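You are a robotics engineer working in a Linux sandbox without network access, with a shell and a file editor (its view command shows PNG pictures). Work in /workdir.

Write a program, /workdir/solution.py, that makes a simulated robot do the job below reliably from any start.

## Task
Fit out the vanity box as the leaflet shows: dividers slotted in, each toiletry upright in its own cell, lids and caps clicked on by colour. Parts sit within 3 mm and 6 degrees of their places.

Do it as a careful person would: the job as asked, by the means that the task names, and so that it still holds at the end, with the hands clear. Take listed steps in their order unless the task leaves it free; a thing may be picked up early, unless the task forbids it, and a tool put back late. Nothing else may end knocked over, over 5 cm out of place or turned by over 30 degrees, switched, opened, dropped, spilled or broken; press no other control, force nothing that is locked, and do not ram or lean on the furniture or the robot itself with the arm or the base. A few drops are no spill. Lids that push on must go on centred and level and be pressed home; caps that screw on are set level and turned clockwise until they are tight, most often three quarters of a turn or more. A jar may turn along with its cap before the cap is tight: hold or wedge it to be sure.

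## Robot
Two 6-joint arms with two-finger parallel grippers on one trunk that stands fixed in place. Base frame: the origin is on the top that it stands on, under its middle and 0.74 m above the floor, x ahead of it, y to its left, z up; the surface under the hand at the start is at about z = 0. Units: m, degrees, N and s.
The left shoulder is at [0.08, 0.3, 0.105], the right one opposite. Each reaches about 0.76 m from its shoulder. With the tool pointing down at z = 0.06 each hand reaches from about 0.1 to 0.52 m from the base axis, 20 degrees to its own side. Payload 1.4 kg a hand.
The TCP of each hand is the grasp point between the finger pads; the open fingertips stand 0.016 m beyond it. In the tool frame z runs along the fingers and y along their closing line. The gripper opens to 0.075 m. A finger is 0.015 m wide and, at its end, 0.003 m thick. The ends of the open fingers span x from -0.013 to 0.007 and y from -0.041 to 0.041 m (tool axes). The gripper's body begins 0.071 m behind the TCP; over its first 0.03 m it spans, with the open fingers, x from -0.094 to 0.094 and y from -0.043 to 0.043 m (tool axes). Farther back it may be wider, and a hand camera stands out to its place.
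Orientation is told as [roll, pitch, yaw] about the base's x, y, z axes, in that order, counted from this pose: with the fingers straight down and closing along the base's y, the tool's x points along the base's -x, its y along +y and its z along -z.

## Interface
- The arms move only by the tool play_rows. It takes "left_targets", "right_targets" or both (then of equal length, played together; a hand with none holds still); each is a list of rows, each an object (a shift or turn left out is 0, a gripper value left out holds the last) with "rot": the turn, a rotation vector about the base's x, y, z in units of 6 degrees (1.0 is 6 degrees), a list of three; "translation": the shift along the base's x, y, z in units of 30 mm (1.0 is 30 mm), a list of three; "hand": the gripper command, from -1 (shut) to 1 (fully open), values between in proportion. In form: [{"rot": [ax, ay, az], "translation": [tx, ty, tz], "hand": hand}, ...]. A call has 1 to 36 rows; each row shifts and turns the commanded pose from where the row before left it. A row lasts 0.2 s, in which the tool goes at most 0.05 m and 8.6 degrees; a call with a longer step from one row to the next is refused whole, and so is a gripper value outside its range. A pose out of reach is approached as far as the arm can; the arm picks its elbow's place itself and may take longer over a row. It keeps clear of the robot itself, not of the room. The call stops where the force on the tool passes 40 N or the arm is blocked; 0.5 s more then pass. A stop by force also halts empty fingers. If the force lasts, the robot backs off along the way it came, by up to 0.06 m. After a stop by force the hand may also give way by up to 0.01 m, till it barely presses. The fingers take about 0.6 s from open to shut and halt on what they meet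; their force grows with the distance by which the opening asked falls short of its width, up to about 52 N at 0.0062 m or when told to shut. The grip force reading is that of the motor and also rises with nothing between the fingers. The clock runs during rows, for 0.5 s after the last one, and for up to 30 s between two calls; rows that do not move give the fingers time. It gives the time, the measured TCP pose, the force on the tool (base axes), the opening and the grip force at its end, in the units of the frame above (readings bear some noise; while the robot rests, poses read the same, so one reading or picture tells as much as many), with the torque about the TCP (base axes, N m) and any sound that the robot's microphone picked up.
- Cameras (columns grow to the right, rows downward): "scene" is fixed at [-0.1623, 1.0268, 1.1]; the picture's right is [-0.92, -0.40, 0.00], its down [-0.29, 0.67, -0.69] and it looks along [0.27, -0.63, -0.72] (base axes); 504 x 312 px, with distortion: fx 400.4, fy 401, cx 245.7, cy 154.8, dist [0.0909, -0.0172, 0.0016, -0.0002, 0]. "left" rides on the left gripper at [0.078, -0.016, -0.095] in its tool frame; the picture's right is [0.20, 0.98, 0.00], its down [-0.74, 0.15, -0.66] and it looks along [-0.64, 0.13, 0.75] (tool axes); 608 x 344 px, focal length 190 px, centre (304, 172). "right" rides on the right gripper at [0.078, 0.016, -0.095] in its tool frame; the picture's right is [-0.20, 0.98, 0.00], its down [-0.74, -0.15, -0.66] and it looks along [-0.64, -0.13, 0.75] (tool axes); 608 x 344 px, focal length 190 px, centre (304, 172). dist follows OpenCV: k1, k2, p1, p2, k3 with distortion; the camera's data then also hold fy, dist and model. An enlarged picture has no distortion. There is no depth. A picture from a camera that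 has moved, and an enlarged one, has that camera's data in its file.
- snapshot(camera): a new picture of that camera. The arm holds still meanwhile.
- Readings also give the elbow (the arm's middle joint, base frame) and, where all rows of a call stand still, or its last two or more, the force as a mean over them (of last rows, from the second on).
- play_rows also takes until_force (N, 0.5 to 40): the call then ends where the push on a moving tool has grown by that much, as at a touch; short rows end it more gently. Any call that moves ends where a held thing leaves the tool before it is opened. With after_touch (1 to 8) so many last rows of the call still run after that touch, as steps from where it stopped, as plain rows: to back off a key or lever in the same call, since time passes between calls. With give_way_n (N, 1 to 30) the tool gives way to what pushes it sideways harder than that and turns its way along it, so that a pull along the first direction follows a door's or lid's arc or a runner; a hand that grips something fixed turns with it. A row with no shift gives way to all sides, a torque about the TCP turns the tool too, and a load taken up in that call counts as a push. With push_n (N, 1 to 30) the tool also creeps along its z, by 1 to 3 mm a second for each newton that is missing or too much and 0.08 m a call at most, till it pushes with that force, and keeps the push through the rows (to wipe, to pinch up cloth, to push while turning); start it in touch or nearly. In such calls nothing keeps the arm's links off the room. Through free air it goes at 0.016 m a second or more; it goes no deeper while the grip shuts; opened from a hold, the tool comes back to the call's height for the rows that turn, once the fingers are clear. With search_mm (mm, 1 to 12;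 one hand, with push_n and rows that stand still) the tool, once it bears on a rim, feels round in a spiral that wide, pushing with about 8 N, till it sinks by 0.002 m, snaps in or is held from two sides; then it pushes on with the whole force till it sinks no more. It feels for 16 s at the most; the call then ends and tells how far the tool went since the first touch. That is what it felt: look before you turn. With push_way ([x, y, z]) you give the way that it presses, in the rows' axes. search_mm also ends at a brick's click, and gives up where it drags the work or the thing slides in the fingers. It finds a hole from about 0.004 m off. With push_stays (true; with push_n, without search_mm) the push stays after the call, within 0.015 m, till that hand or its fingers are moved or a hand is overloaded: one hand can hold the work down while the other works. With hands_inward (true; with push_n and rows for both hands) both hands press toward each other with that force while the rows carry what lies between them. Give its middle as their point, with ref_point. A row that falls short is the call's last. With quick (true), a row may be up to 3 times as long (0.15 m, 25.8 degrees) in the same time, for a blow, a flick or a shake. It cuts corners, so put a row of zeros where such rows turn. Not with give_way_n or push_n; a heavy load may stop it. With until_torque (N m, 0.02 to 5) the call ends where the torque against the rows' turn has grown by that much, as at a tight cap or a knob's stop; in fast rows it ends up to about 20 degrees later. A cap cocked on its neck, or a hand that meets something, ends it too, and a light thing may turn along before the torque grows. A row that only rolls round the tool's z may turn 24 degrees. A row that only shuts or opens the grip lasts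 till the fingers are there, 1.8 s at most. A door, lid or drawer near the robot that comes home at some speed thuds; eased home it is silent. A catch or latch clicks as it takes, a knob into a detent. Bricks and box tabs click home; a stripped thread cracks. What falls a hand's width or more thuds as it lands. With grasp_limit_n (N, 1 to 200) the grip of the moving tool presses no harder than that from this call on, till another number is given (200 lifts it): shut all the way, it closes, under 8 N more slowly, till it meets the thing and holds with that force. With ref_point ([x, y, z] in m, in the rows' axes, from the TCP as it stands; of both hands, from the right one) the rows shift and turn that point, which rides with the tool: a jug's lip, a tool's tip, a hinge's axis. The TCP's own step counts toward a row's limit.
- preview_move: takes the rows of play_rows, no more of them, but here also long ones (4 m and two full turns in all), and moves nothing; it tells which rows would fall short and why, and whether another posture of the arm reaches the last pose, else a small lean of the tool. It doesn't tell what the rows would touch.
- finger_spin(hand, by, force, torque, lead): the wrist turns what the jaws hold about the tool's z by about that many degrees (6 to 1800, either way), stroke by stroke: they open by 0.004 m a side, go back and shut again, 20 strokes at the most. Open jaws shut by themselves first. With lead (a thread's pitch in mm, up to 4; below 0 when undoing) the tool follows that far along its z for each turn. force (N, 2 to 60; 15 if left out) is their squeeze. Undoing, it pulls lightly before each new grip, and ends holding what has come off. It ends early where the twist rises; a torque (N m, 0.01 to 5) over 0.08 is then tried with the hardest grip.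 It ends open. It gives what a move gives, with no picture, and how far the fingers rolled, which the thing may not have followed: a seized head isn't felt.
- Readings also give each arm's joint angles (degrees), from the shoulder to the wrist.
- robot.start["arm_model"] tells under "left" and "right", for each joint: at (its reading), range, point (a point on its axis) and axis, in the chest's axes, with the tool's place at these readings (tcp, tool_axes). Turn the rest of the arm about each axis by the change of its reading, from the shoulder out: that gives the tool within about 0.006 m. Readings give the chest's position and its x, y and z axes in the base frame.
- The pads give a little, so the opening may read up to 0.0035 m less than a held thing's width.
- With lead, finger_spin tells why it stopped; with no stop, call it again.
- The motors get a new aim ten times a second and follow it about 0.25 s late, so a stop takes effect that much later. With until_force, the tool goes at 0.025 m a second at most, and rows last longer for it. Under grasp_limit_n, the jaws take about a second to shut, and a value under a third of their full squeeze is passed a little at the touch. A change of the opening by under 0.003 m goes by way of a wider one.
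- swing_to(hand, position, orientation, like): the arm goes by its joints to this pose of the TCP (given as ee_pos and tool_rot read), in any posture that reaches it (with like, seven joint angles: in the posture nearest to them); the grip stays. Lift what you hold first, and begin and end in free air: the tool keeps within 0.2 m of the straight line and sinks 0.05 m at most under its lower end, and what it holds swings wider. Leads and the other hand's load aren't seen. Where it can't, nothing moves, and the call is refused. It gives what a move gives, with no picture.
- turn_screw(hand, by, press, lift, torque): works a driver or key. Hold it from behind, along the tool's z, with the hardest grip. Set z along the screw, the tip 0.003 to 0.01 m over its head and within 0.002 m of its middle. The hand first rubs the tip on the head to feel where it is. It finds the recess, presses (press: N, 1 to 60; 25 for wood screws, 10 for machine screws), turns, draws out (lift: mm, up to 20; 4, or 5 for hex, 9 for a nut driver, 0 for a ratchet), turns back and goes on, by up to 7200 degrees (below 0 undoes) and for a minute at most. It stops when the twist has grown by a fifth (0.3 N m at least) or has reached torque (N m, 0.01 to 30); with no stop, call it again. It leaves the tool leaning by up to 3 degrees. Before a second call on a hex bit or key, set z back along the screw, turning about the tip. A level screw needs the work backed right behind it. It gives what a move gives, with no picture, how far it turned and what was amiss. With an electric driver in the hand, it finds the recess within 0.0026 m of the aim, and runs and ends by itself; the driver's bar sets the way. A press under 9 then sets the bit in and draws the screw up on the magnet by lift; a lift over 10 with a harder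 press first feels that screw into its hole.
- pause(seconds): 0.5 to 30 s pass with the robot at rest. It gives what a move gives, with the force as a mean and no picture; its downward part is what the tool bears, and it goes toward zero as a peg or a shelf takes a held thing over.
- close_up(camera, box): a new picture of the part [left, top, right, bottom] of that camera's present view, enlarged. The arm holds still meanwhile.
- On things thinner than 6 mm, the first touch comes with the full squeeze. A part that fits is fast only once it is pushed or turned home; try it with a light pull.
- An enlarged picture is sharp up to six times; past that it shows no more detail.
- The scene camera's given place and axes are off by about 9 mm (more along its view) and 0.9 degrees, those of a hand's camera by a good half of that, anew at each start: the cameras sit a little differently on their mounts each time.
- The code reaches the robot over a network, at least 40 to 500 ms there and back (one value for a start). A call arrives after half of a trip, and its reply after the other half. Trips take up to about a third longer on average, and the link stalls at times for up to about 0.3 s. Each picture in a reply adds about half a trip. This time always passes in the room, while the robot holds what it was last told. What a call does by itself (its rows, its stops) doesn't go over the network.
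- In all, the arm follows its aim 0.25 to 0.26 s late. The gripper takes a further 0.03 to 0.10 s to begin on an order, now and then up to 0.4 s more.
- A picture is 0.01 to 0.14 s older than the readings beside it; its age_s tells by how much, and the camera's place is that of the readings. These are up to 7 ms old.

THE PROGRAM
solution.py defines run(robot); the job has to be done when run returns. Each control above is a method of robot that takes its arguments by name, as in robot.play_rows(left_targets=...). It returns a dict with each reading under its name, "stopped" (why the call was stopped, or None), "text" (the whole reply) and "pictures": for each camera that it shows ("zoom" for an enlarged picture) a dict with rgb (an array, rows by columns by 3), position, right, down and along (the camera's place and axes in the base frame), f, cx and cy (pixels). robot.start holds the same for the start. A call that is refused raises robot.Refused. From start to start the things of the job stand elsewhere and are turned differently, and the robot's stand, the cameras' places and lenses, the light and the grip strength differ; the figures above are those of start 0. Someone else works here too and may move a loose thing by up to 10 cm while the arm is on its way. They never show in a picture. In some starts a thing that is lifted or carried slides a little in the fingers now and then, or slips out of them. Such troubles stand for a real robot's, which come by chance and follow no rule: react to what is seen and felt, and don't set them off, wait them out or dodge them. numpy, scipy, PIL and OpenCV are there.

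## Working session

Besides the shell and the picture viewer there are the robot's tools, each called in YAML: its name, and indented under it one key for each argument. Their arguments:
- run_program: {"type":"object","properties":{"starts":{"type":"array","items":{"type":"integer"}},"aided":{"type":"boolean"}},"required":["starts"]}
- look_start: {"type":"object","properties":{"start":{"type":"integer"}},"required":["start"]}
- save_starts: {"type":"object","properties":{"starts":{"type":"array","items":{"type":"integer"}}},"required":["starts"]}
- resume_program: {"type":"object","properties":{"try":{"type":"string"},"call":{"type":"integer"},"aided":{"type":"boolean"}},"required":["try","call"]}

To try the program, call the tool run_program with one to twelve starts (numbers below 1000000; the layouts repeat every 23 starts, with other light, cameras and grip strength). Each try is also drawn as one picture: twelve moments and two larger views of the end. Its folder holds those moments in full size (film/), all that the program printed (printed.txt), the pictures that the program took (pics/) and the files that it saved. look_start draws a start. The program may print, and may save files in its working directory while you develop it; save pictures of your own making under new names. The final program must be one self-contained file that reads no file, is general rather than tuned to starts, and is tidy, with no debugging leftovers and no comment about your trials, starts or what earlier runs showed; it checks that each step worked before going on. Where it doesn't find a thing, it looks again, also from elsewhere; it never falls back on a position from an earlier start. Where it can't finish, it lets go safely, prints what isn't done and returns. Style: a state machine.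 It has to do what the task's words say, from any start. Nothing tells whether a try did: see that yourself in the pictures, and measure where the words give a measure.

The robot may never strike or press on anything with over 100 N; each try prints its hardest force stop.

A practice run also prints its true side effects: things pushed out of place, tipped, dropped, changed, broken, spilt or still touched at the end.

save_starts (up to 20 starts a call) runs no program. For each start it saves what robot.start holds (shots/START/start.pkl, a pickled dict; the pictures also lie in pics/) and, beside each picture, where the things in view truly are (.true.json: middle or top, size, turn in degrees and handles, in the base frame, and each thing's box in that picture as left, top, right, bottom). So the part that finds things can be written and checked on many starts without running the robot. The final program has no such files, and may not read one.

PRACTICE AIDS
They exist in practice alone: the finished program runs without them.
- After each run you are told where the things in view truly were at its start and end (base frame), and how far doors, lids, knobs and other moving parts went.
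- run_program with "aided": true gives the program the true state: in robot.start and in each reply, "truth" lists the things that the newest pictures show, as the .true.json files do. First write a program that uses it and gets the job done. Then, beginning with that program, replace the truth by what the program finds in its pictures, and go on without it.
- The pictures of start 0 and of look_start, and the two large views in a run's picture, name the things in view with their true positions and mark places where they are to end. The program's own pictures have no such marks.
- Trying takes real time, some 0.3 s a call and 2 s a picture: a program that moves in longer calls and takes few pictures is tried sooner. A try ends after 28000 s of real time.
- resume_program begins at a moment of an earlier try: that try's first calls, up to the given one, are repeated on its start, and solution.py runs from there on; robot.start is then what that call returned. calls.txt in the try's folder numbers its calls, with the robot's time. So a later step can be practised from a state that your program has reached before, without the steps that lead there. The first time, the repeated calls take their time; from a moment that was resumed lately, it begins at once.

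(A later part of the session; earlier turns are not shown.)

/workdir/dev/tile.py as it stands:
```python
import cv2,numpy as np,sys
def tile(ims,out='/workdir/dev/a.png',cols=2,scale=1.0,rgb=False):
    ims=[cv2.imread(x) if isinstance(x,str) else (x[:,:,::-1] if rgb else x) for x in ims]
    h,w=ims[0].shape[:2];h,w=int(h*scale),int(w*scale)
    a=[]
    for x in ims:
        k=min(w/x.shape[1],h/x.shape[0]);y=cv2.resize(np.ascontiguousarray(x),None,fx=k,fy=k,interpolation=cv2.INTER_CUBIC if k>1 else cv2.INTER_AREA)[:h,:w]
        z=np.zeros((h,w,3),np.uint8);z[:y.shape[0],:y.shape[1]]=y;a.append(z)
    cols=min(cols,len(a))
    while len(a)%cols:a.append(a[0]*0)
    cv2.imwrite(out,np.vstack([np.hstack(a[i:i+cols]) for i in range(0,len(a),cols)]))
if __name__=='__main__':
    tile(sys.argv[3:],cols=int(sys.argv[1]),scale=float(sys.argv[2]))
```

```bash
cd /workdir; cat src/m_rig.py src/n_job.py
```

```text
# ---------------------------------------------------------------- the two arms in the room

REST = np.array([0, -42, 112, 75, 90, 0]) * DEG
TIPS = np.array([(0, -20, 12), (0, 20, 12), (0, 0, -15)]) * MM


def nearest_turn(part, T, like):
    """The pose T, turned about the part's own axis in a way that changes nothing, to come closest to another pose."""
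    R = T[:3, :3].T @ like[:3, :3]
    angle = np.arctan2(R[1, 0] - R[0, 1], R[0, 0] + R[1, 1])
    return T @ flat_pose(0, 0, angle if part.round else np.pi * np.round(angle / np.pi))


def around(thing, margin):
    """Points that frame a thing with some room to spare."""
    return np.vstack([thing.corners + margin * way for way in np.r_[np.eye(3), -np.eye(3)]])


class Rig:
    """Moves the arms clear of each other and of the room, and takes the pictures."""

    def __init__(self, link, room, rng):
        self.link, self.arms, self.room, self.rng = link, link.arms, room, rng

    def other(self, arm):
        return self.arms[1 - self.arms.index(arm)]

    def other_body(self, arm):
        other = self.other(arm)
        return other.body(other.posture, other.width)

    def obstacles(self, arm):
        return self.room.obstacles(arm.held, arm.held and arm.held.cover) + self.other_body(arm)

    def go(self, arm, q, opening=None):
        width = arm.width if opening is None else max(arm.width, opening)
        stopped = arm.follow(*plan_path(arm, q, self.obstacles(arm), width, self.rng), opening=opening)
        if stopped:
            raise Trouble(stopped)

    def park(self, arm):
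        if np.abs(arm.posture - REST).max() > 6 * DEG:
            self.go(arm, REST)

    def go_somewhere(self, arm, choose):
        """Goes to a posture that choose gives, asking for another while there is no way to it."""
        for tries_left in range(3, -1, -1):
            choice = choose()
            try:
                self.go(arm, choice[0])
                return choice
            except Trouble:
                if not tries_left:
                    raise

    def viewpoint(self, arm, points, **wishes):
        return viewpoint(arm, points, self.obstacles(arm), self.room.things() + self.other_body(arm), self.rng, **wishes)

    def look_at(self, points, arm=None, zoom=True, **wishes):
        """A picture of the points, from the given arm or else the one that can see them better."""
        if arm is None:
            arm = min(self.arms, key=lambda each: self.viewpoint(each, points, **wishes)[1])
            self.park(self.other(arm))
        self.go_somewhere(arm, lambda: self.viewpoint(arm, points, **wishes))
        return arm.look(points if zoom else None)

    def scan(self, arm, cells, need, count):
        """Wide pictures of the cells that most need to be seen; need shrinks as they are."""
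        arm.open_to(4 * MM)
        for _ in range(count):
            hiders = self.room.things() + self.other_body(arm)
            _, shown = self.go_somewhere(arm, lambda: lookout(arm, cells, need, self.obstacles(arm), hiders, self.rng))
            need *= 1 - 0.7 * shown
            yield arm.look()

    def hover(self, arm, hand, height, width):
        """Goes to the lowest place with room to spare, at least so high over a pose of the hand."""
        self.park(self.other(arm))
        postures = rise(arm, arm.posture_for(hand), height + 0.06, way_out(hand))
        postures = postures[min(int(np.ceil(height / 0.01)), len(postures) - 1):]
        room = np.minimum(room_for(arm, postures, self.obstacles(arm), width), 12 * MM)
        self.go(arm, postures[room.argmax()], None if arm.held else width)

    def descend(self, arm, hand, down_to=0.0):
        """Comes straight down from a hover toward a pose of the hand, and stops so far short of it."""
        way = way_out(hand)
        height = (arm.hand - hand)[:3, 3] @ way - down_to
        q = arm.posture_for(shifted(hand, down_to * way))
        if arm.room(q) < -0.5 * DEG:
            raise Trouble("a pose is out of reach")
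        stopped = arm.follow(rise(arm, q, height, way)[::-1], 0.3)
        if stopped:
            raise Trouble(stopped)

    def withdraw(self, arm, height):
        stopped = arm.follow(rise(arm, arm.posture, max(height, 0.01) + 0.005, way_out(arm.hand)), 0.35)
        if stopped:
            raise Trouble(stopped)

    def opening_for(self, arm, hand, width, *without):
        """How wide the fingers may open round a part at a pose of the hand."""
        others = self.room.obstacles(*without, *self.room.boards)
        openings = np.minimum(width + 2 * np.r_[PLAY, 4 * MM, 6 * MM, 9 * MM], WIDEST)
        room = [min(hand_gap(arm, hand[None], each, others)[0], (each - width) / 2) for each in openings]
        return openings[np.argmax(room)]

    def watch_box(self, arm):
        """A picture of the box from where the hand is; the box and what is in it are put where they show from here."""
        shot = arm.look(self.room.box.corners)
        camera = shot.T
        if arm.held:
            shot.riders = shot.riders + [arm.held.at(inv(camera) @ arm.held.T)]
        if not self.room.register(shot, arm.held):
            raise Trouble("the box is not where it was")
        self.room.move_box(camera @ inv(shot.T) @ self.room.box.T, arm.held)
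        shot.place()
        return shot

    def watch_held(self, arm, shots, error):
        """Finds how the held part sits in the fingers, if it is up to so many mm off from where it was thought to."""
        part = arm.held
        firm = firmness((error, 0.4, error), (0.7, 2 * error, 0.7), arm.hand)
        lever = np.eye(6)
        lever[:3, 3:] = np.cross(np.eye(3), apply(arm.hand, PAD * EZ) - part.T[:3, 3]).T
        fit = Fit(shots, self.room.things(), {part: lever.T @ firm @ lever}, (), stages_for(shots[0], part, error))
        say("held", f"{fit.share[part]:.2f}/{fit.length[part]:.0f}", (twist_to(arm.hold, inv(arm.hand) @ part.T) * U6).round(1))  # dev
        arm.hold = inv(arm.hand) @ part.T
        if fit.share[part] < 0.35:
            raise Trouble("the part does not show in the fingers")


# ---------------------------------------------------------------- the job, as a state machine

ATTEMPTS = 8


class Job:
    """Each state is a method that does one step, checks it, and returns the next state."""

    def __init__(self, robot):
        self.rng, self.refusal = np.random.default_rng(0), robot.Refused
        link = Link(robot)
        self.room = Room(self.rng, link.keep_alive)
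        self.rig = Rig(link, self.room, self.rng)
        self.arms, self.calibration = self.rig.arms, Calibration(self.rig.arms, self.room)
        self.shots, self.part, self.leg = [], None, None
        self.surveys, self.troubles = 0, 0

    def run(self, state):
        while state:
            try:
                checkpoint(self, state)  # dev
                state = state()
            except (Trouble, self.refusal) as trouble:
                print(f"{state.__name__}, {self.part.name if self.part else 'the table'}: {trouble}")
                self.troubles += 1
                state = self.recover if self.troubles < 60 else None

    # -- getting to know the arms and the table

    def wake(self):
        for arm in self.arms:
            arm.swing_up()
            self.rig.park(arm)
        return self.calibrate

    def calibrate(self):
        """Each arm looks at the box from several postures, which tells its errors."""
        box = self.room.box
        middle = np.array([(0.33 + x, 0.03 + y, 0) for x in (-0.12, 0.12) for y in (-0.25, 0, 0.25)])
        rim = np.array([(x, y, RIM * MM) for x in (-0.1, 0, 0.1) for y in (-0.09, 0, 0.09)])
        for arm in self.arms:
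            shots, been = [], []
            while len(self.calibration.sightings[arm]) < 6:
                if len(shots) == 14:
                    raise Trouble("the box does not show")
                points = middle if box.T is None else apply(box.T, rim)
                shots.append(self.rig.look_at(points, arm, False, distance=0.27 if shots else 0.38, unlike=been))
                been.append(arm.posture)
                arm.white = table_colour(shots)
                shots[-1].balance(arm.white)
                self.calibration.add_fingers(shots[-1])
                self.calibration.add_box(shots[-1])
            self.shots += shots
            self.rig.park(arm)
        self.room.bound(self.room.back, min(self.room.right, box.T[1, 3] - 0.52))
        return self.survey

    def table_cells(self):
        y = self.room.box.T[1, 3]
        return np.array([(x, y + aside, 0.02) for x in np.arange(0, 0.7, 0.035) for aside in np.arange(-0.6, 0.62, 0.035)
                         if x < 0.5 or abs(aside) > 0.18])

    def survey(self):
        """Looks over the table, again and from elsewhere for as long as something is missing."""
        room, cells = self.room, self.table_cells()
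        need = np.ones(len(cells)) if not self.surveys else self.rng.uniform(0.5, 1, len(cells))
        for arm in self.arms:
            for shot in self.rig.scan(arm, cells, need, 4 if self.surveys else 6):
                self.calibration.add_box(shot)
                self.shots.append(shot)
            self.rig.park(arm)
        self.surveys += 1
        for shot in self.shots:
            shot.place()
            shot.balance(shot.arm.white)
        if room.leaflet.T is None:
            room.top = table_top((-0.2, -1.1), (1.0, 1.1))
            room.find_walls(self.shots)
            room.find_leaflet(self.shots)
        if any(board.T is None for board in room.boards):
            room.find_boards(self.shots)
        if any(thing.T is None for thing in [room.leaflet] + room.boards):
            if self.surveys > 4:
                raise Trouble("the leaflet or a board does not show")
            return self.survey
        room.find_dividers(self.shots)
        for part in sorted(room.parts, key=lambda part: (part.kind == "cover", part.paint == "white", -part.reach)):
            if part.T is None:
                room.find_part(part, self.shots, *room.table)
        say("survey", [p.name for p in room.parts if p.T is None])  # dev
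        if any(part.T is None for part in room.parts) and self.surveys < 4:
            return self.survey
        room.unsure = False
        return self.face

    def face(self):
        """Tells the box's front from its back."""
        for k in range(4):
            if self.room.find_front(self.shots):
                return self.choose
            T = self.room.box.T @ flat_pose(0, 0, k * np.pi)
            wall = apply(T, np.array([(x, -96, z) for x in (-60, 0, 60) for z in (12, 40)]) * MM)
            if T[0, 1] > -0.5:
                self.shots.append(self.rig.look_at(wall, elevation=40, facing=[-T[:3, 1]]))
        raise Trouble("the box's front does not show")

    # -- one part after the other

    def choose(self):
        """The first part in the leaflet's order that is not in its place."""
        for part in self.room.parts:
            if not part.placed and part.attempts < ATTEMPTS and (not part.host or part.host.placed):
                self.part = part
                part.attempts += 1
                return self.seek if part.T is None else self.approach
        self.part = None
        return self.finish

    def approach(self):
        """Plans a carry, goes over the part and looks whether it lies as the plan takes it to."""
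        part, room = self.part, self.room
        for _ in range(3):
            leg = self.leg = plan_leg(part, room, self.arms)
            hand = leg.start @ leg.grip
            say(part.name, leg.arm.side, "final" * leg.final, np.round(leg.note, 1), "lean", round(np.arctan2(leg.grip[0, 2] + leg.grip[1, 2], -leg.grip[2, 2]) / DEG), (leg.grip[:3, 3] / MM).round())  # dev
            self.rig.hover(leg.arm, hand, max(0.045, part.corners[:, 2].max() - hand[2, 3] + 0.035), WIDEST)
            self.seen = room.recognise(part, leg.arm.look(around(part, 12 * MM)))
            if self.seen is None:
                return self.seek
            part.T = self.seen = nearest_turn(part, self.seen, leg.start)
            room.ground(part)
            say("off plan", (twist_to(leg.start, self.seen) * U6).round(1))  # dev
            if norm(part.centre - part.at(leg.start).centre) < 8 * MM and norm(twist_to(leg.start, part.T)[3:]) < 6 * DEG:
                return self.grasp
        raise Trouble("its pose is unclear")

    def grasp(self):
        part, leg, arm = self.part, self.leg, self.leg.arm
        hand = self.seen @ leg.grip
        opening = self.rig.opening_for(arm, part.T @ leg.grip, leg.width, part, part.host, part.cover)
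        arm.open_to(opening)
        if opening - leg.width < 11 * MM:
            entry = part.at(self.seen).corners[:, 2].max() - hand[2, 3] + 0.02
            self.rig.descend(arm, hand, entry)
            arm.settle(shifted(hand, entry * way_out(hand)), TIPS, 1.2 * MM, 3)
        self.rig.descend(arm, hand)
        arm.settle(hand, TIPS, (1.0 if part.kind in ("cover", "divider") else 2.0) * MM, 4)
        say("grasp miss", (twist_to(hand, arm.hand) * U6).round(1), "opening", round(opening / MM))  # dev
        if arm.miss(hand, TIPS) > 6 * MM:
            raise Trouble("the fingers do not get round it")
        arm.open_to(0, grasp_limit_n=25 if part.kind == "carton" else 200)
        say("width", round((arm.width - leg.width) / MM, 1))  # dev
        if not -4.5 * MM < arm.width - leg.width < 3 * MM or arm.width < MM:
            raise Trouble("the grip is amiss")
        arm.held, arm.hold = part, centred(inv(leg.grip), inv(arm.hand) @ self.seen)
        self.rig.withdraw(arm, self.room.lift_for(part, part.T))
        return self.carry

    def carry(self):
        """Takes the part over the end of its leg and looks how it sits in the fingers."""
        part, leg, arm = self.part, self.leg, self.leg.arm
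        self.rig.hover(arm, leg.end @ inv(arm.hold), self.room.lift_for(part, leg.end) + 5 * MM, arm.width)
        if not leg.final:
            self.rig.watch_held(arm, [arm.look(around(part, 8 * MM))], 6)
            return self.set_down
        return {"divider": self.slot_in, "cover": self.press_on}.get(part.kind, self.stand_in)

    def set_down(self):
        """Leaves the part on the table, to be taken anew."""
        arm = self.leg.arm
        hand = self.leg.end @ inv(arm.hold)
        self.rig.descend(arm, hand, 8 * MM)
        for depth in np.arange(-5, 13, 2.5) * MM:
            arm.glide(shifted(hand, -depth * EZ))
            if arm.hand[2, 3] > hand[2, 3] - depth + 2.5 * MM:
                break
        say("set down", round(depth / MM), (twist_to(hand, arm.hand) * U6).round(1))  # dev
        self.let_go()
        self.room.ground(self.part)
        self.part.attempts -= 0.5
        return self.choose

    def let_go(self):
        part, arm = self.part, self.leg.arm
        arm.open_to(self.rig.opening_for(arm, arm.hand, self.leg.width, part, part.host, part.cover))
        arm.held = None
        self.rig.withdraw(arm, max(0.04, part.corners[:, 2].max() - arm.hand[2, 3] + 0.03))

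    def target(self):
        """The hand's pose with the held part in its place."""
        return nearest_turn(self.part, self.room.goal(self.part), self.leg.end) @ inv(self.leg.arm.hold)

    def stand_in(self):
        """Lowers a bottle, tin, tub, carton or pot into its cell."""
        part, arm = self.part, self.leg.arm
        self.rig.watch_box(arm)
        self.rig.watch_held(arm, [arm.look(around(part, 8 * MM))], 6)
        hand, ends = self.target(), apply(arm.hold, np.array([0 * EZ, part.size * EZ]))
        entry = (RIM - FLOOR + 4) * MM
        self.rig.descend(arm, hand, entry)
        arm.settle(shifted(hand, entry * EZ), ends, 1.2 * MM, 4)
        self.rig.watch_box(arm)
        hand = self.target()
        self.rig.descend(arm, hand, entry - 12 * MM)
        if arm.hand[2, 3] > hand[2, 3] + entry - 8 * MM:
            raise Trouble("it does not go into its cell")
        self.rig.descend(arm, hand, 3 * MM)
        arm.settle(shifted(hand, 3 * MM * EZ), ends, 0.7 * MM, 5)
        say("over floor", (twist_to(hand, arm.hand) * U6).round(1))  # dev
        arm.glide(shifted(hand, -MM * EZ))
        say("on floor", (twist_to(hand, arm.hand) * U6).round(1))  # dev
        self.let_go()
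        return self.check

    def slot_in(self):
        """Dips one end of a divider into its slot, pushes it to the slot's back, levels it and presses it down."""
        part, arm, rig = self.part, self.leg.arm, self.rig
        half, depth = part.size[0] / 2, (RIM - FLOOR) * MM
        own = rig.watch_box(arm)
        witness = rig.other(arm)
        points = np.vstack([part.corners, part.at(self.room.goal(part)).corners + 0.04 * EZ])
        witness.open_to(4 * MM)
        side = rig.look_at(points, witness, distance=0.22, elevation=40, facing=[part.T[:3, 1], -part.T[:3, 1]])
        rig.watch_held(arm, [own] + [side] * self.room.register(side), 5)
        goal = self.target() @ arm.hold
        ends = apply(arm.hold, np.array([half * EX, -half * EX]))
        hand = self.target()

        def note(what):  # dev
            e = apply(inv(goal), apply(arm.hand, ends)) - np.array([half * EX, -half * EX])  # dev
            say(what, (e / MM).round(1).ravel(), arm.link.reading['text'].split("t: ")[0][:400])  # dev
            witness.look(points)  # dev

        rig.descend(arm, hand, depth + 3 * MM)
        arm.settle(shifted(hand, (depth + 3 * MM) * EZ), ends, 0.7 * MM)
        note("above")  # dev
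        for _ in range(3):
            arm.feel_in(15, 4)
            note("searched")  # dev
            if arm.hand[2, 3] < hand[2, 3] + 3 * MM:
                break
        self.let_go()
        return self.check

    def press_on(self):
        """Sets a cap or lid on its neck and presses it home."""
        part, host, arm = self.part, self.part.host, self.leg.arm
        self.rig.watch_box(arm)
        for error, above in ((5, 16 * MM), (2, 14 * MM if part.size[0] < 0.03 else 11 * MM)):
            shot = arm.look(np.vstack([around(part, 5 * MM), part.at(self.room.goal(part)).corners, apply(host.T, host.size * EZ / 2)]))
            self.rig.watch_held(arm, [shot], error)
            fit = Fit([shot], self.room.things(), {host: firmness((3, 3, 0.5), 0.5)}, (), stages_for(shot, host, 3))
            say("host", f"{fit.share[host]:.2f}", (twist_to(self.room.goal(host), host.T) * U6).round(1))  # dev
            hand, rim = self.target(), apply(arm.hold, np.r_[np.eye(3)[:2], -np.eye(3)[:2]] * part.size[0] / 2)
            self.rig.descend(arm, hand, above)
            arm.settle(shifted(hand, above * EZ), rim, 0.5 * MM)
            say("above", (twist_to(hand, arm.hand) * U6).round(1))  # dev
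        clicks = self.rig.link.clicks
        for depth in (-5, 0, 5, 10, 16, 24):
            arm.glide(shifted(hand, -depth * MM * EZ), 0.15)
            say("press", depth, (twist_to(hand, arm.hand) * U6).round(1), self.rig.link.reading[arm.side + "_ft_force"], self.rig.link.clicks - clicks)  # dev
            if self.rig.link.clicks > clicks:
                break
        part.clicked = self.rig.link.clicks > clicks
        arm.glide(hand)
        self.let_go()
        return self.check

    def check(self):
        """Looks whether the part is in its place."""
        part, arm = self.part, self.leg.arm
        arm.open_to(min(WIDEST, arm.width + 0.03))
        self.rig.watch_box(arm)
        part.T = nearest_turn(part, self.room.goal(part), part.T)
        goal, shot = part.T, arm.look(around(part, 5 * MM))
        fit = Fit([shot], self.room.things(), {part: firmness(3, 2)}, (), stages_for(shot, part, 4))
        say("check", f"{fit.share[part]:.2f}", (twist_to(np.eye(4), inv(goal) @ part.T) * U6).round(1), true_error(self, part))  # dev
        part.placed = True
        return self.choose

    def seek(self):
        """Looks for a part that is not where it was thought to be: close by at first, then all over the table."""
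        part, room = self.part, self.room
        last = None if part.T is None else part.centre[:2]
        part.T, room.unsure, shots, been = None, True, [], []
        cells = self.table_cells()
        need = np.ones(len(cells))
        for radius in (0.14, 0.22, None, None)[2 * (last is None):]:
            if radius:
                points = np.array([(*(last + radius * np.array(way)), 0.02) for way in itertools.product((-0.7, 0, 0.7), repeat=2)])
                for _ in range(3):
                    shots.append(self.rig.look_at(points, zoom=False, distance=0.18 + radius, elevation=60, unlike=been))
                    been.append(shots[-1].arm.posture)
                area = np.maximum(last - radius, room.table[0]), np.minimum(last + radius, room.table[1])
            else:
                for arm in self.arms:
                    self.rig.park(self.rig.other(arm))
                    shots += self.rig.scan(arm, cells, need, 5)
                area = room.table
            room.find_part(part, shots, *area, RIM)
            if part.T is not None:
                break
        room.unsure = False
        if part.T is None:
            part.attempts += 2
        return self.choose

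    def recover(self):
        """After any trouble: lets go of what is only half held, and backs off."""
        for arm in self.arms:
            if arm.held:
                say("holding", arm.held.name, arm.width)  # dev
                return None
        if self.leg:
            self.leg.arm.open_to(min(WIDEST, max(self.leg.arm.width, self.leg.width + 2 * PLAY)))
            self.rig.withdraw(self.leg.arm, 0.05)
        return self.choose if self.part else None

    def finish(self):
        for arm in self.arms:
            self.rig.park(arm)
        missing = [part.name for part in self.room.parts if not part.placed]
        print("Not done: " + ", ".join(missing) if missing else "The vanity box is fitted out.")


def centred(planned, found):
    """How a part sits in the fingers once they have squared it: as planned across the pads, as found along them."""
    twist = twist_to(planned, found)
    pad = apply(inv(planned), PAD * EZ)
    T = turned(planned, twist[4] * EY, PAD * EZ)
    return shifted(T, (apply(found, pad) - PAD * EZ) * [1, 0, 1])


def run(robot):
    job = Job(robot)
    job.run(job.wake)
```

```bash
cd /workdir; cat dev/hooks.py dev/recorder.py dev/edit.py; cat dev/core.py; ls runs | tail -30
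```

```text
# ---- development hooks
U6 = np.r_[[1e3] * 3, [1 / DEG] * 3]
LINES = []
def say(*a):
    t = REC.log[-1][2]['t'] if 'REC' in globals() and REC.log and not isinstance(REC.log[-1][2], str) and 't' in REC.log[-1][2] else 0
    with np.printoptions(suppress=True, linewidth=200): LINES.append(f"[{len(REC.log) + OFFSET0 if 'REC' in globals() else 0}] " + ' '.join(map(str, a)))
OFFSET0 = 0
def true_error(job, part):
    tr = job.rig.link.reading.get('truth')
    if not tr: return ''
    tr = tr['things'] if isinstance(tr, dict) else tr
    box = [t for t in tr if t['name'] == 'vanity box']; mine = [t for t in tr if t['name'] == part.name]
    if box: job.true_box = flat_pose(*box[0]['centre'][:2], box[0]['yaw'] * DEG)
    if not mine or not hasattr(job, 'true_box'): return 'no truth'
    want = apply((part.host.home @ part.home) if part.host else part.home, part.middle)
    e = min((apply(inv(job.true_box), np.array(t['centre'])) - want for t in mine), key=norm)
    return f'TRUE {(e / MM).round(1)}'
STATES = {}
def checkpoint(job, state):
    import pickle
    room = job.room; things = [room.box, room.leaflet] + room.boards + room.parts
    leg = job.leg and {**job.leg.__dict__, 'arm': job.arms.index(job.leg.arm)}
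    STATES[len(REC.log) + OFFSET0] = pickle.dumps(dict(state=state.__name__, T=[x.T for x in things], back=room.back, right=room.right, unsure=room.unsure,
        parts=[(p.placed, p.attempts) for p in room.parts], part=job.part and room.parts.index(job.part), leg=leg, seen=getattr(job, 'seen', None),
        arms=[dict(errors=a.errors, white=a.white, given_mount=a.given_mount, focal=a.focal, centre=a.centre, size=a.size, drift=a.drift, hold=a.hold, held=a.held and room.parts.index(a.held)) for a in job.arms],
        aims=job.rig.link.aims, reading={k: v for k, v in job.rig.link.reading.items() if k not in ('pictures', 'truth')}))
    say('==', state.__name__, f"t={job.rig.link.reading['t']:.0f}")
    open('say.txt', 'w').write('\n'.join(LINES))
def restore(robot, S):
    class Proxy:
        Refused = robot.Refused
        start = {**S['reading'], 'pictures': {s: dict(position=[0, 0, 0], right=EX, down=EY, along=EZ, f=1, cx=1, cy=1, rgb=np.zeros((2, 2, 3))) for s in SIDES}}
        def __getattr__(s, n): return getattr(robot, n)
    job = Job(Proxy()); room = job.room; room.bound(S['back'], S['right']); room.unsure = S['unsure']
    for x, T in zip([room.box, room.leaflet] + room.boards + room.parts, S['T']): x.T = T
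    for p, x in zip(room.parts, S['parts']): p.placed, p.attempts = x[:2]
    for a, d in zip(job.arms, S['arms']): a.__dict__.update(d); a.held = None if d['held'] is None else room.parts[d['held']]
    job.rig.link.aims = S['aims']; job.part = None if S['part'] is None else room.parts[S['part']]; job.seen = S['seen']
    if S['leg']: job.leg = Leg.__new__(Leg); job.leg.__dict__.update(S['leg']); job.leg.arm = job.arms[S['leg']['arm']]
    return job, getattr(job, S['state'])

def resumed(robot, folder, call):
    global OFFSET0
    import pickle
    OFFSET0 = call
    return restore(robot, pickle.loads(pickle.load(open(f'/workdir/runs/{folder}/log.pkl', 'rb'))['states'][call]))


# ---- development only
import pickle, time, traceback
class Recorder:
    def __init__(s, robot):
        s.robot, s.start, s.Refused, s.log = robot, robot.start, robot.Refused, []
    def __getattr__(s, name):
        def call(**k):
            t = time.time()
            try:
                r = getattr(s.robot, name)(**k)
            except s.Refused as e:
                s.log.append((name, k, str(e), 0)); print('REFUSED', name, e); raise
            s.log.append((name, k, r, time.time() - t))
            if r['stopped']: print(f'   [{len(s.log)}] stopped:', r['stopped'][:150])
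            return r
        return call
    def dump(s, **more):
        def small(r):
            if isinstance(r, str): return r
            return {**r, 'pictures': {n: {**p, 'rgb': cv2.imencode('.png', np.ascontiguousarray(p['rgb']))[1]} for n, p in (r.get('pictures') or {}).items()}}
        pickle.dump(dict(start=small(s.start), log=[(n, k, small(r), t) for n, k, r, t in s.log], **more), open('log.pkl', 'wb'))
_run = run
def run(robot):
    global REC, NOTES
    REC = Recorder(robot); NOTES = []; t = time.time(); c = time.process_time()
    try:
        _run(REC)
    except Exception:
        print(traceback.format_exc()[-1200:])
    finally:
        print(f'calls {len(REC.log)} pics {sum(n in ("snapshot", "close_up") for n, *_ in REC.log)} real {time.time() - t:.0f} cpu {time.process_time() - c:.0f}')
        REC.dump(notes=NOTES, states=STATES, offset=OFFSET0); open('say.txt', 'w').write('\n'.join(LINES))
def sub(p,a,b):
    p='/workdir/src/'+p;s=open(p).read();assert s.count(a)==1,(p,s.count(a),a[:60]);open(p,'w').write(s.replace(a,b))
def cut(p,a,b,new):
    p='/workdir/src/'+p;s=open(p).read();i=s.index(a);j=s.index(b,i) if b else len(s);open(p,'w').write(s[:i]+new+s[j:])
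import glob,os,sys,pickle
sys.path.insert(0,'/workdir/dev')
from tile import tile
exec(compile(''.join(open(f).read() for f in sorted(glob.glob('/workdir/src/*.py'))+['/workdir/dev/hooks.py']),'/workdir/dev/all.py','exec'))
open('/workdir/dev/all.py','w').write(''.join(open(f).read() for f in sorted(glob.glob('/workdir/src/*.py'))+['/workdir/dev/hooks.py']))
np.set_printoptions(suppress=True,linewidth=170,precision=3)
def picT(c): 
    U,_,V=np.linalg.svd(np.array([c['right'],c['down'],c['along']]).T); return pose(c['position'],U@V)
def readT(r,side): return pose(r[side+'_ee_pos'],Rotation.from_euler('xyz',r[side+'_tool_rot'],degrees=True).as_matrix()@np.diag([-1.,1,-1]))
def draw(view,things,world,scale=2,gamma=0.8):
    im=cv2.resize(np.uint8(255*(view.rgb/255)**gamma),None,fx=scale,fy=scale,interpolation=cv2.INTER_CUBIC)
    for t in things:
        P,uv,ac,pa,_=expected_edges(view,t,world,500)
        for u in uv: cv2.circle(im,tuple(np.int32(np.round(((u+0.5)*scale-0.5)*16))),12,(255,0,255),-1,cv2.LINE_AA,4)
    return im
def load(path):
    """A recorded run: pictures decoded."""
    if not os.path.exists(path): path=sorted(glob.glob(f'/workdir/runs/{path}*'))[-1]
    D=pickle.load(open(path+'/log.pkl','rb'))
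    for r in [D['start']]+[e[2] for e in D['log']]:
        if not isinstance(r,str):
            for p in r['pictures'].values(): p['rgb']=cv2.imdecode(p['rgb'],1)
    return D
class Replay:
    """Answers the program's calls from a recorded run."""
    class Refused(Exception): pass
    class End(BaseException): pass
    def __init__(s,D,upto=None): s.start,s.log,s.i,s.upto=D['start'],D['log'],0,upto or len(D['log'])
    def __getattr__(s,name):
        def call(**k):
            if s.i>=s.upto or s.log[s.i][0]!=name: raise s.End(f'{s.i} {name}')
            r=s.log[s.i][2];s.i+=1
            if isinstance(r,str): raise s.Refused(r)
            return r
        return call
U6=np.r_[[1e3]*3,[1/DEG]*3]
def truth(s):
    import json
    T={}
    for c in ['scene','left','right']:
        for t in json.load(open(f'/workdir/shots/{s%23}/pics/000_{c}.true.json'))['things']: T[(t['name'],tuple(t['centre']))]=t
    return list(T.values())
def views_of(D,tags=('cal','survey','wall')):
    link=Link(Replay(D));arms={s:Arm(link,s) for s in SIDES};end=D['notes'][-1];V=[]
    for a,e,w in zip(arms.values(),end['errors'],end['white']): a.errors,a.white=e,w
    for n in D['notes']:
        if n['tag'] in tags:
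            a=arms[n['side']];p=list(D['log'][n['call']][2]['pictures'].values())[0]
            v=View(p['rgb'],p['f'],(p['cx']-.5,p['cy']-.5),a.camera_for(n['motors'],a.errors),a.white)
            v.hiders=hand_things(a.side,v.T@inv(a.mount),n.get('width',0.075));v.tag=n['tag'];V.append(v)
    return V,end['box']
def rectify(V,origin,ex,ey,nx,ny):
    P=origin+np.arange(nx)[None,:,None]*ex+np.arange(ny)[:,None,None]*ey;S=[]
    for v in V:
        e=Evidence(v,v.hiders);uv=v.project(P);r,c=e.pixels(uv);ok=v.inside(uv)&(cv2.erode(e.depth,np.ones((3,3)))[r//4,c//4]>8)
        S.append(np.where(ok[...,None],sample(v.rgb,uv)/v.white*140,np.nan))
    import warnings;warnings.simplefilter('ignore')
    return np.uint8(np.clip(np.nan_to_num(np.nanmedian(S,0)),0,255))
def track(path):
    """Per moving call: index, side, aims per row (joints), motors before and after, reply."""
    D=pickle.load(open(sorted(glob.glob(f'/workdir/runs/{path}'))[-1]+'/log.pkl','rb')) if isinstance(path,str) else path
    r=D['start'];off=D.get('offset',0);S=pickle.loads(D['states'][min(D['states'])]) if D.get('states') else dict(aims={s:readT(r,s) for s in SIDES},reading=r);aims=dict(S['aims']);r=S['reading'];out=[]
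    for i,(name,k,rep,_) in enumerate(D['log']):
        if isinstance(rep,str) or 'left_ee_pos' not in rep: continue
        if name=='swing_to': aims[k['hand']]=readT({k['hand']+'_ee_pos':k['position'],k['hand']+'_tool_rot':k['orientation']},k['hand'])
        for side in SIDES:
            if side+'_targets' in k:
                A=[aims[side]]
                for row in k[side+'_targets']: A.append(nudged(A[-1],np.r_[np.array(row['translation'])*.03,np.array(row['rot'])*6*DEG]))
                aims[side]=A[-1];out.append((i+1+off,side,inverse(side,np.array(A)),inverse(side,readT(r,side)),inverse(side,readT(rep,side)),rep))
        if rep['stopped'] or 'now the measured one' in rep['text']: aims={s:readT(rep,s) for s in SIDES}
        r=rep
    return out
014_start2
014_start3
014_start4
014_start5
014_start6
014_start7
014_start8
014_start9
015_start12
015_start13
015_start14
015_start15
015_start16
015_start17
015_start18
015_start19
015_start20
015_start21
015_start22
015_start9
016_start0
016_start1
016_start13
016_start20
016_start3
016_start8
017_start13
018_start13
019_start13
020_start13
```

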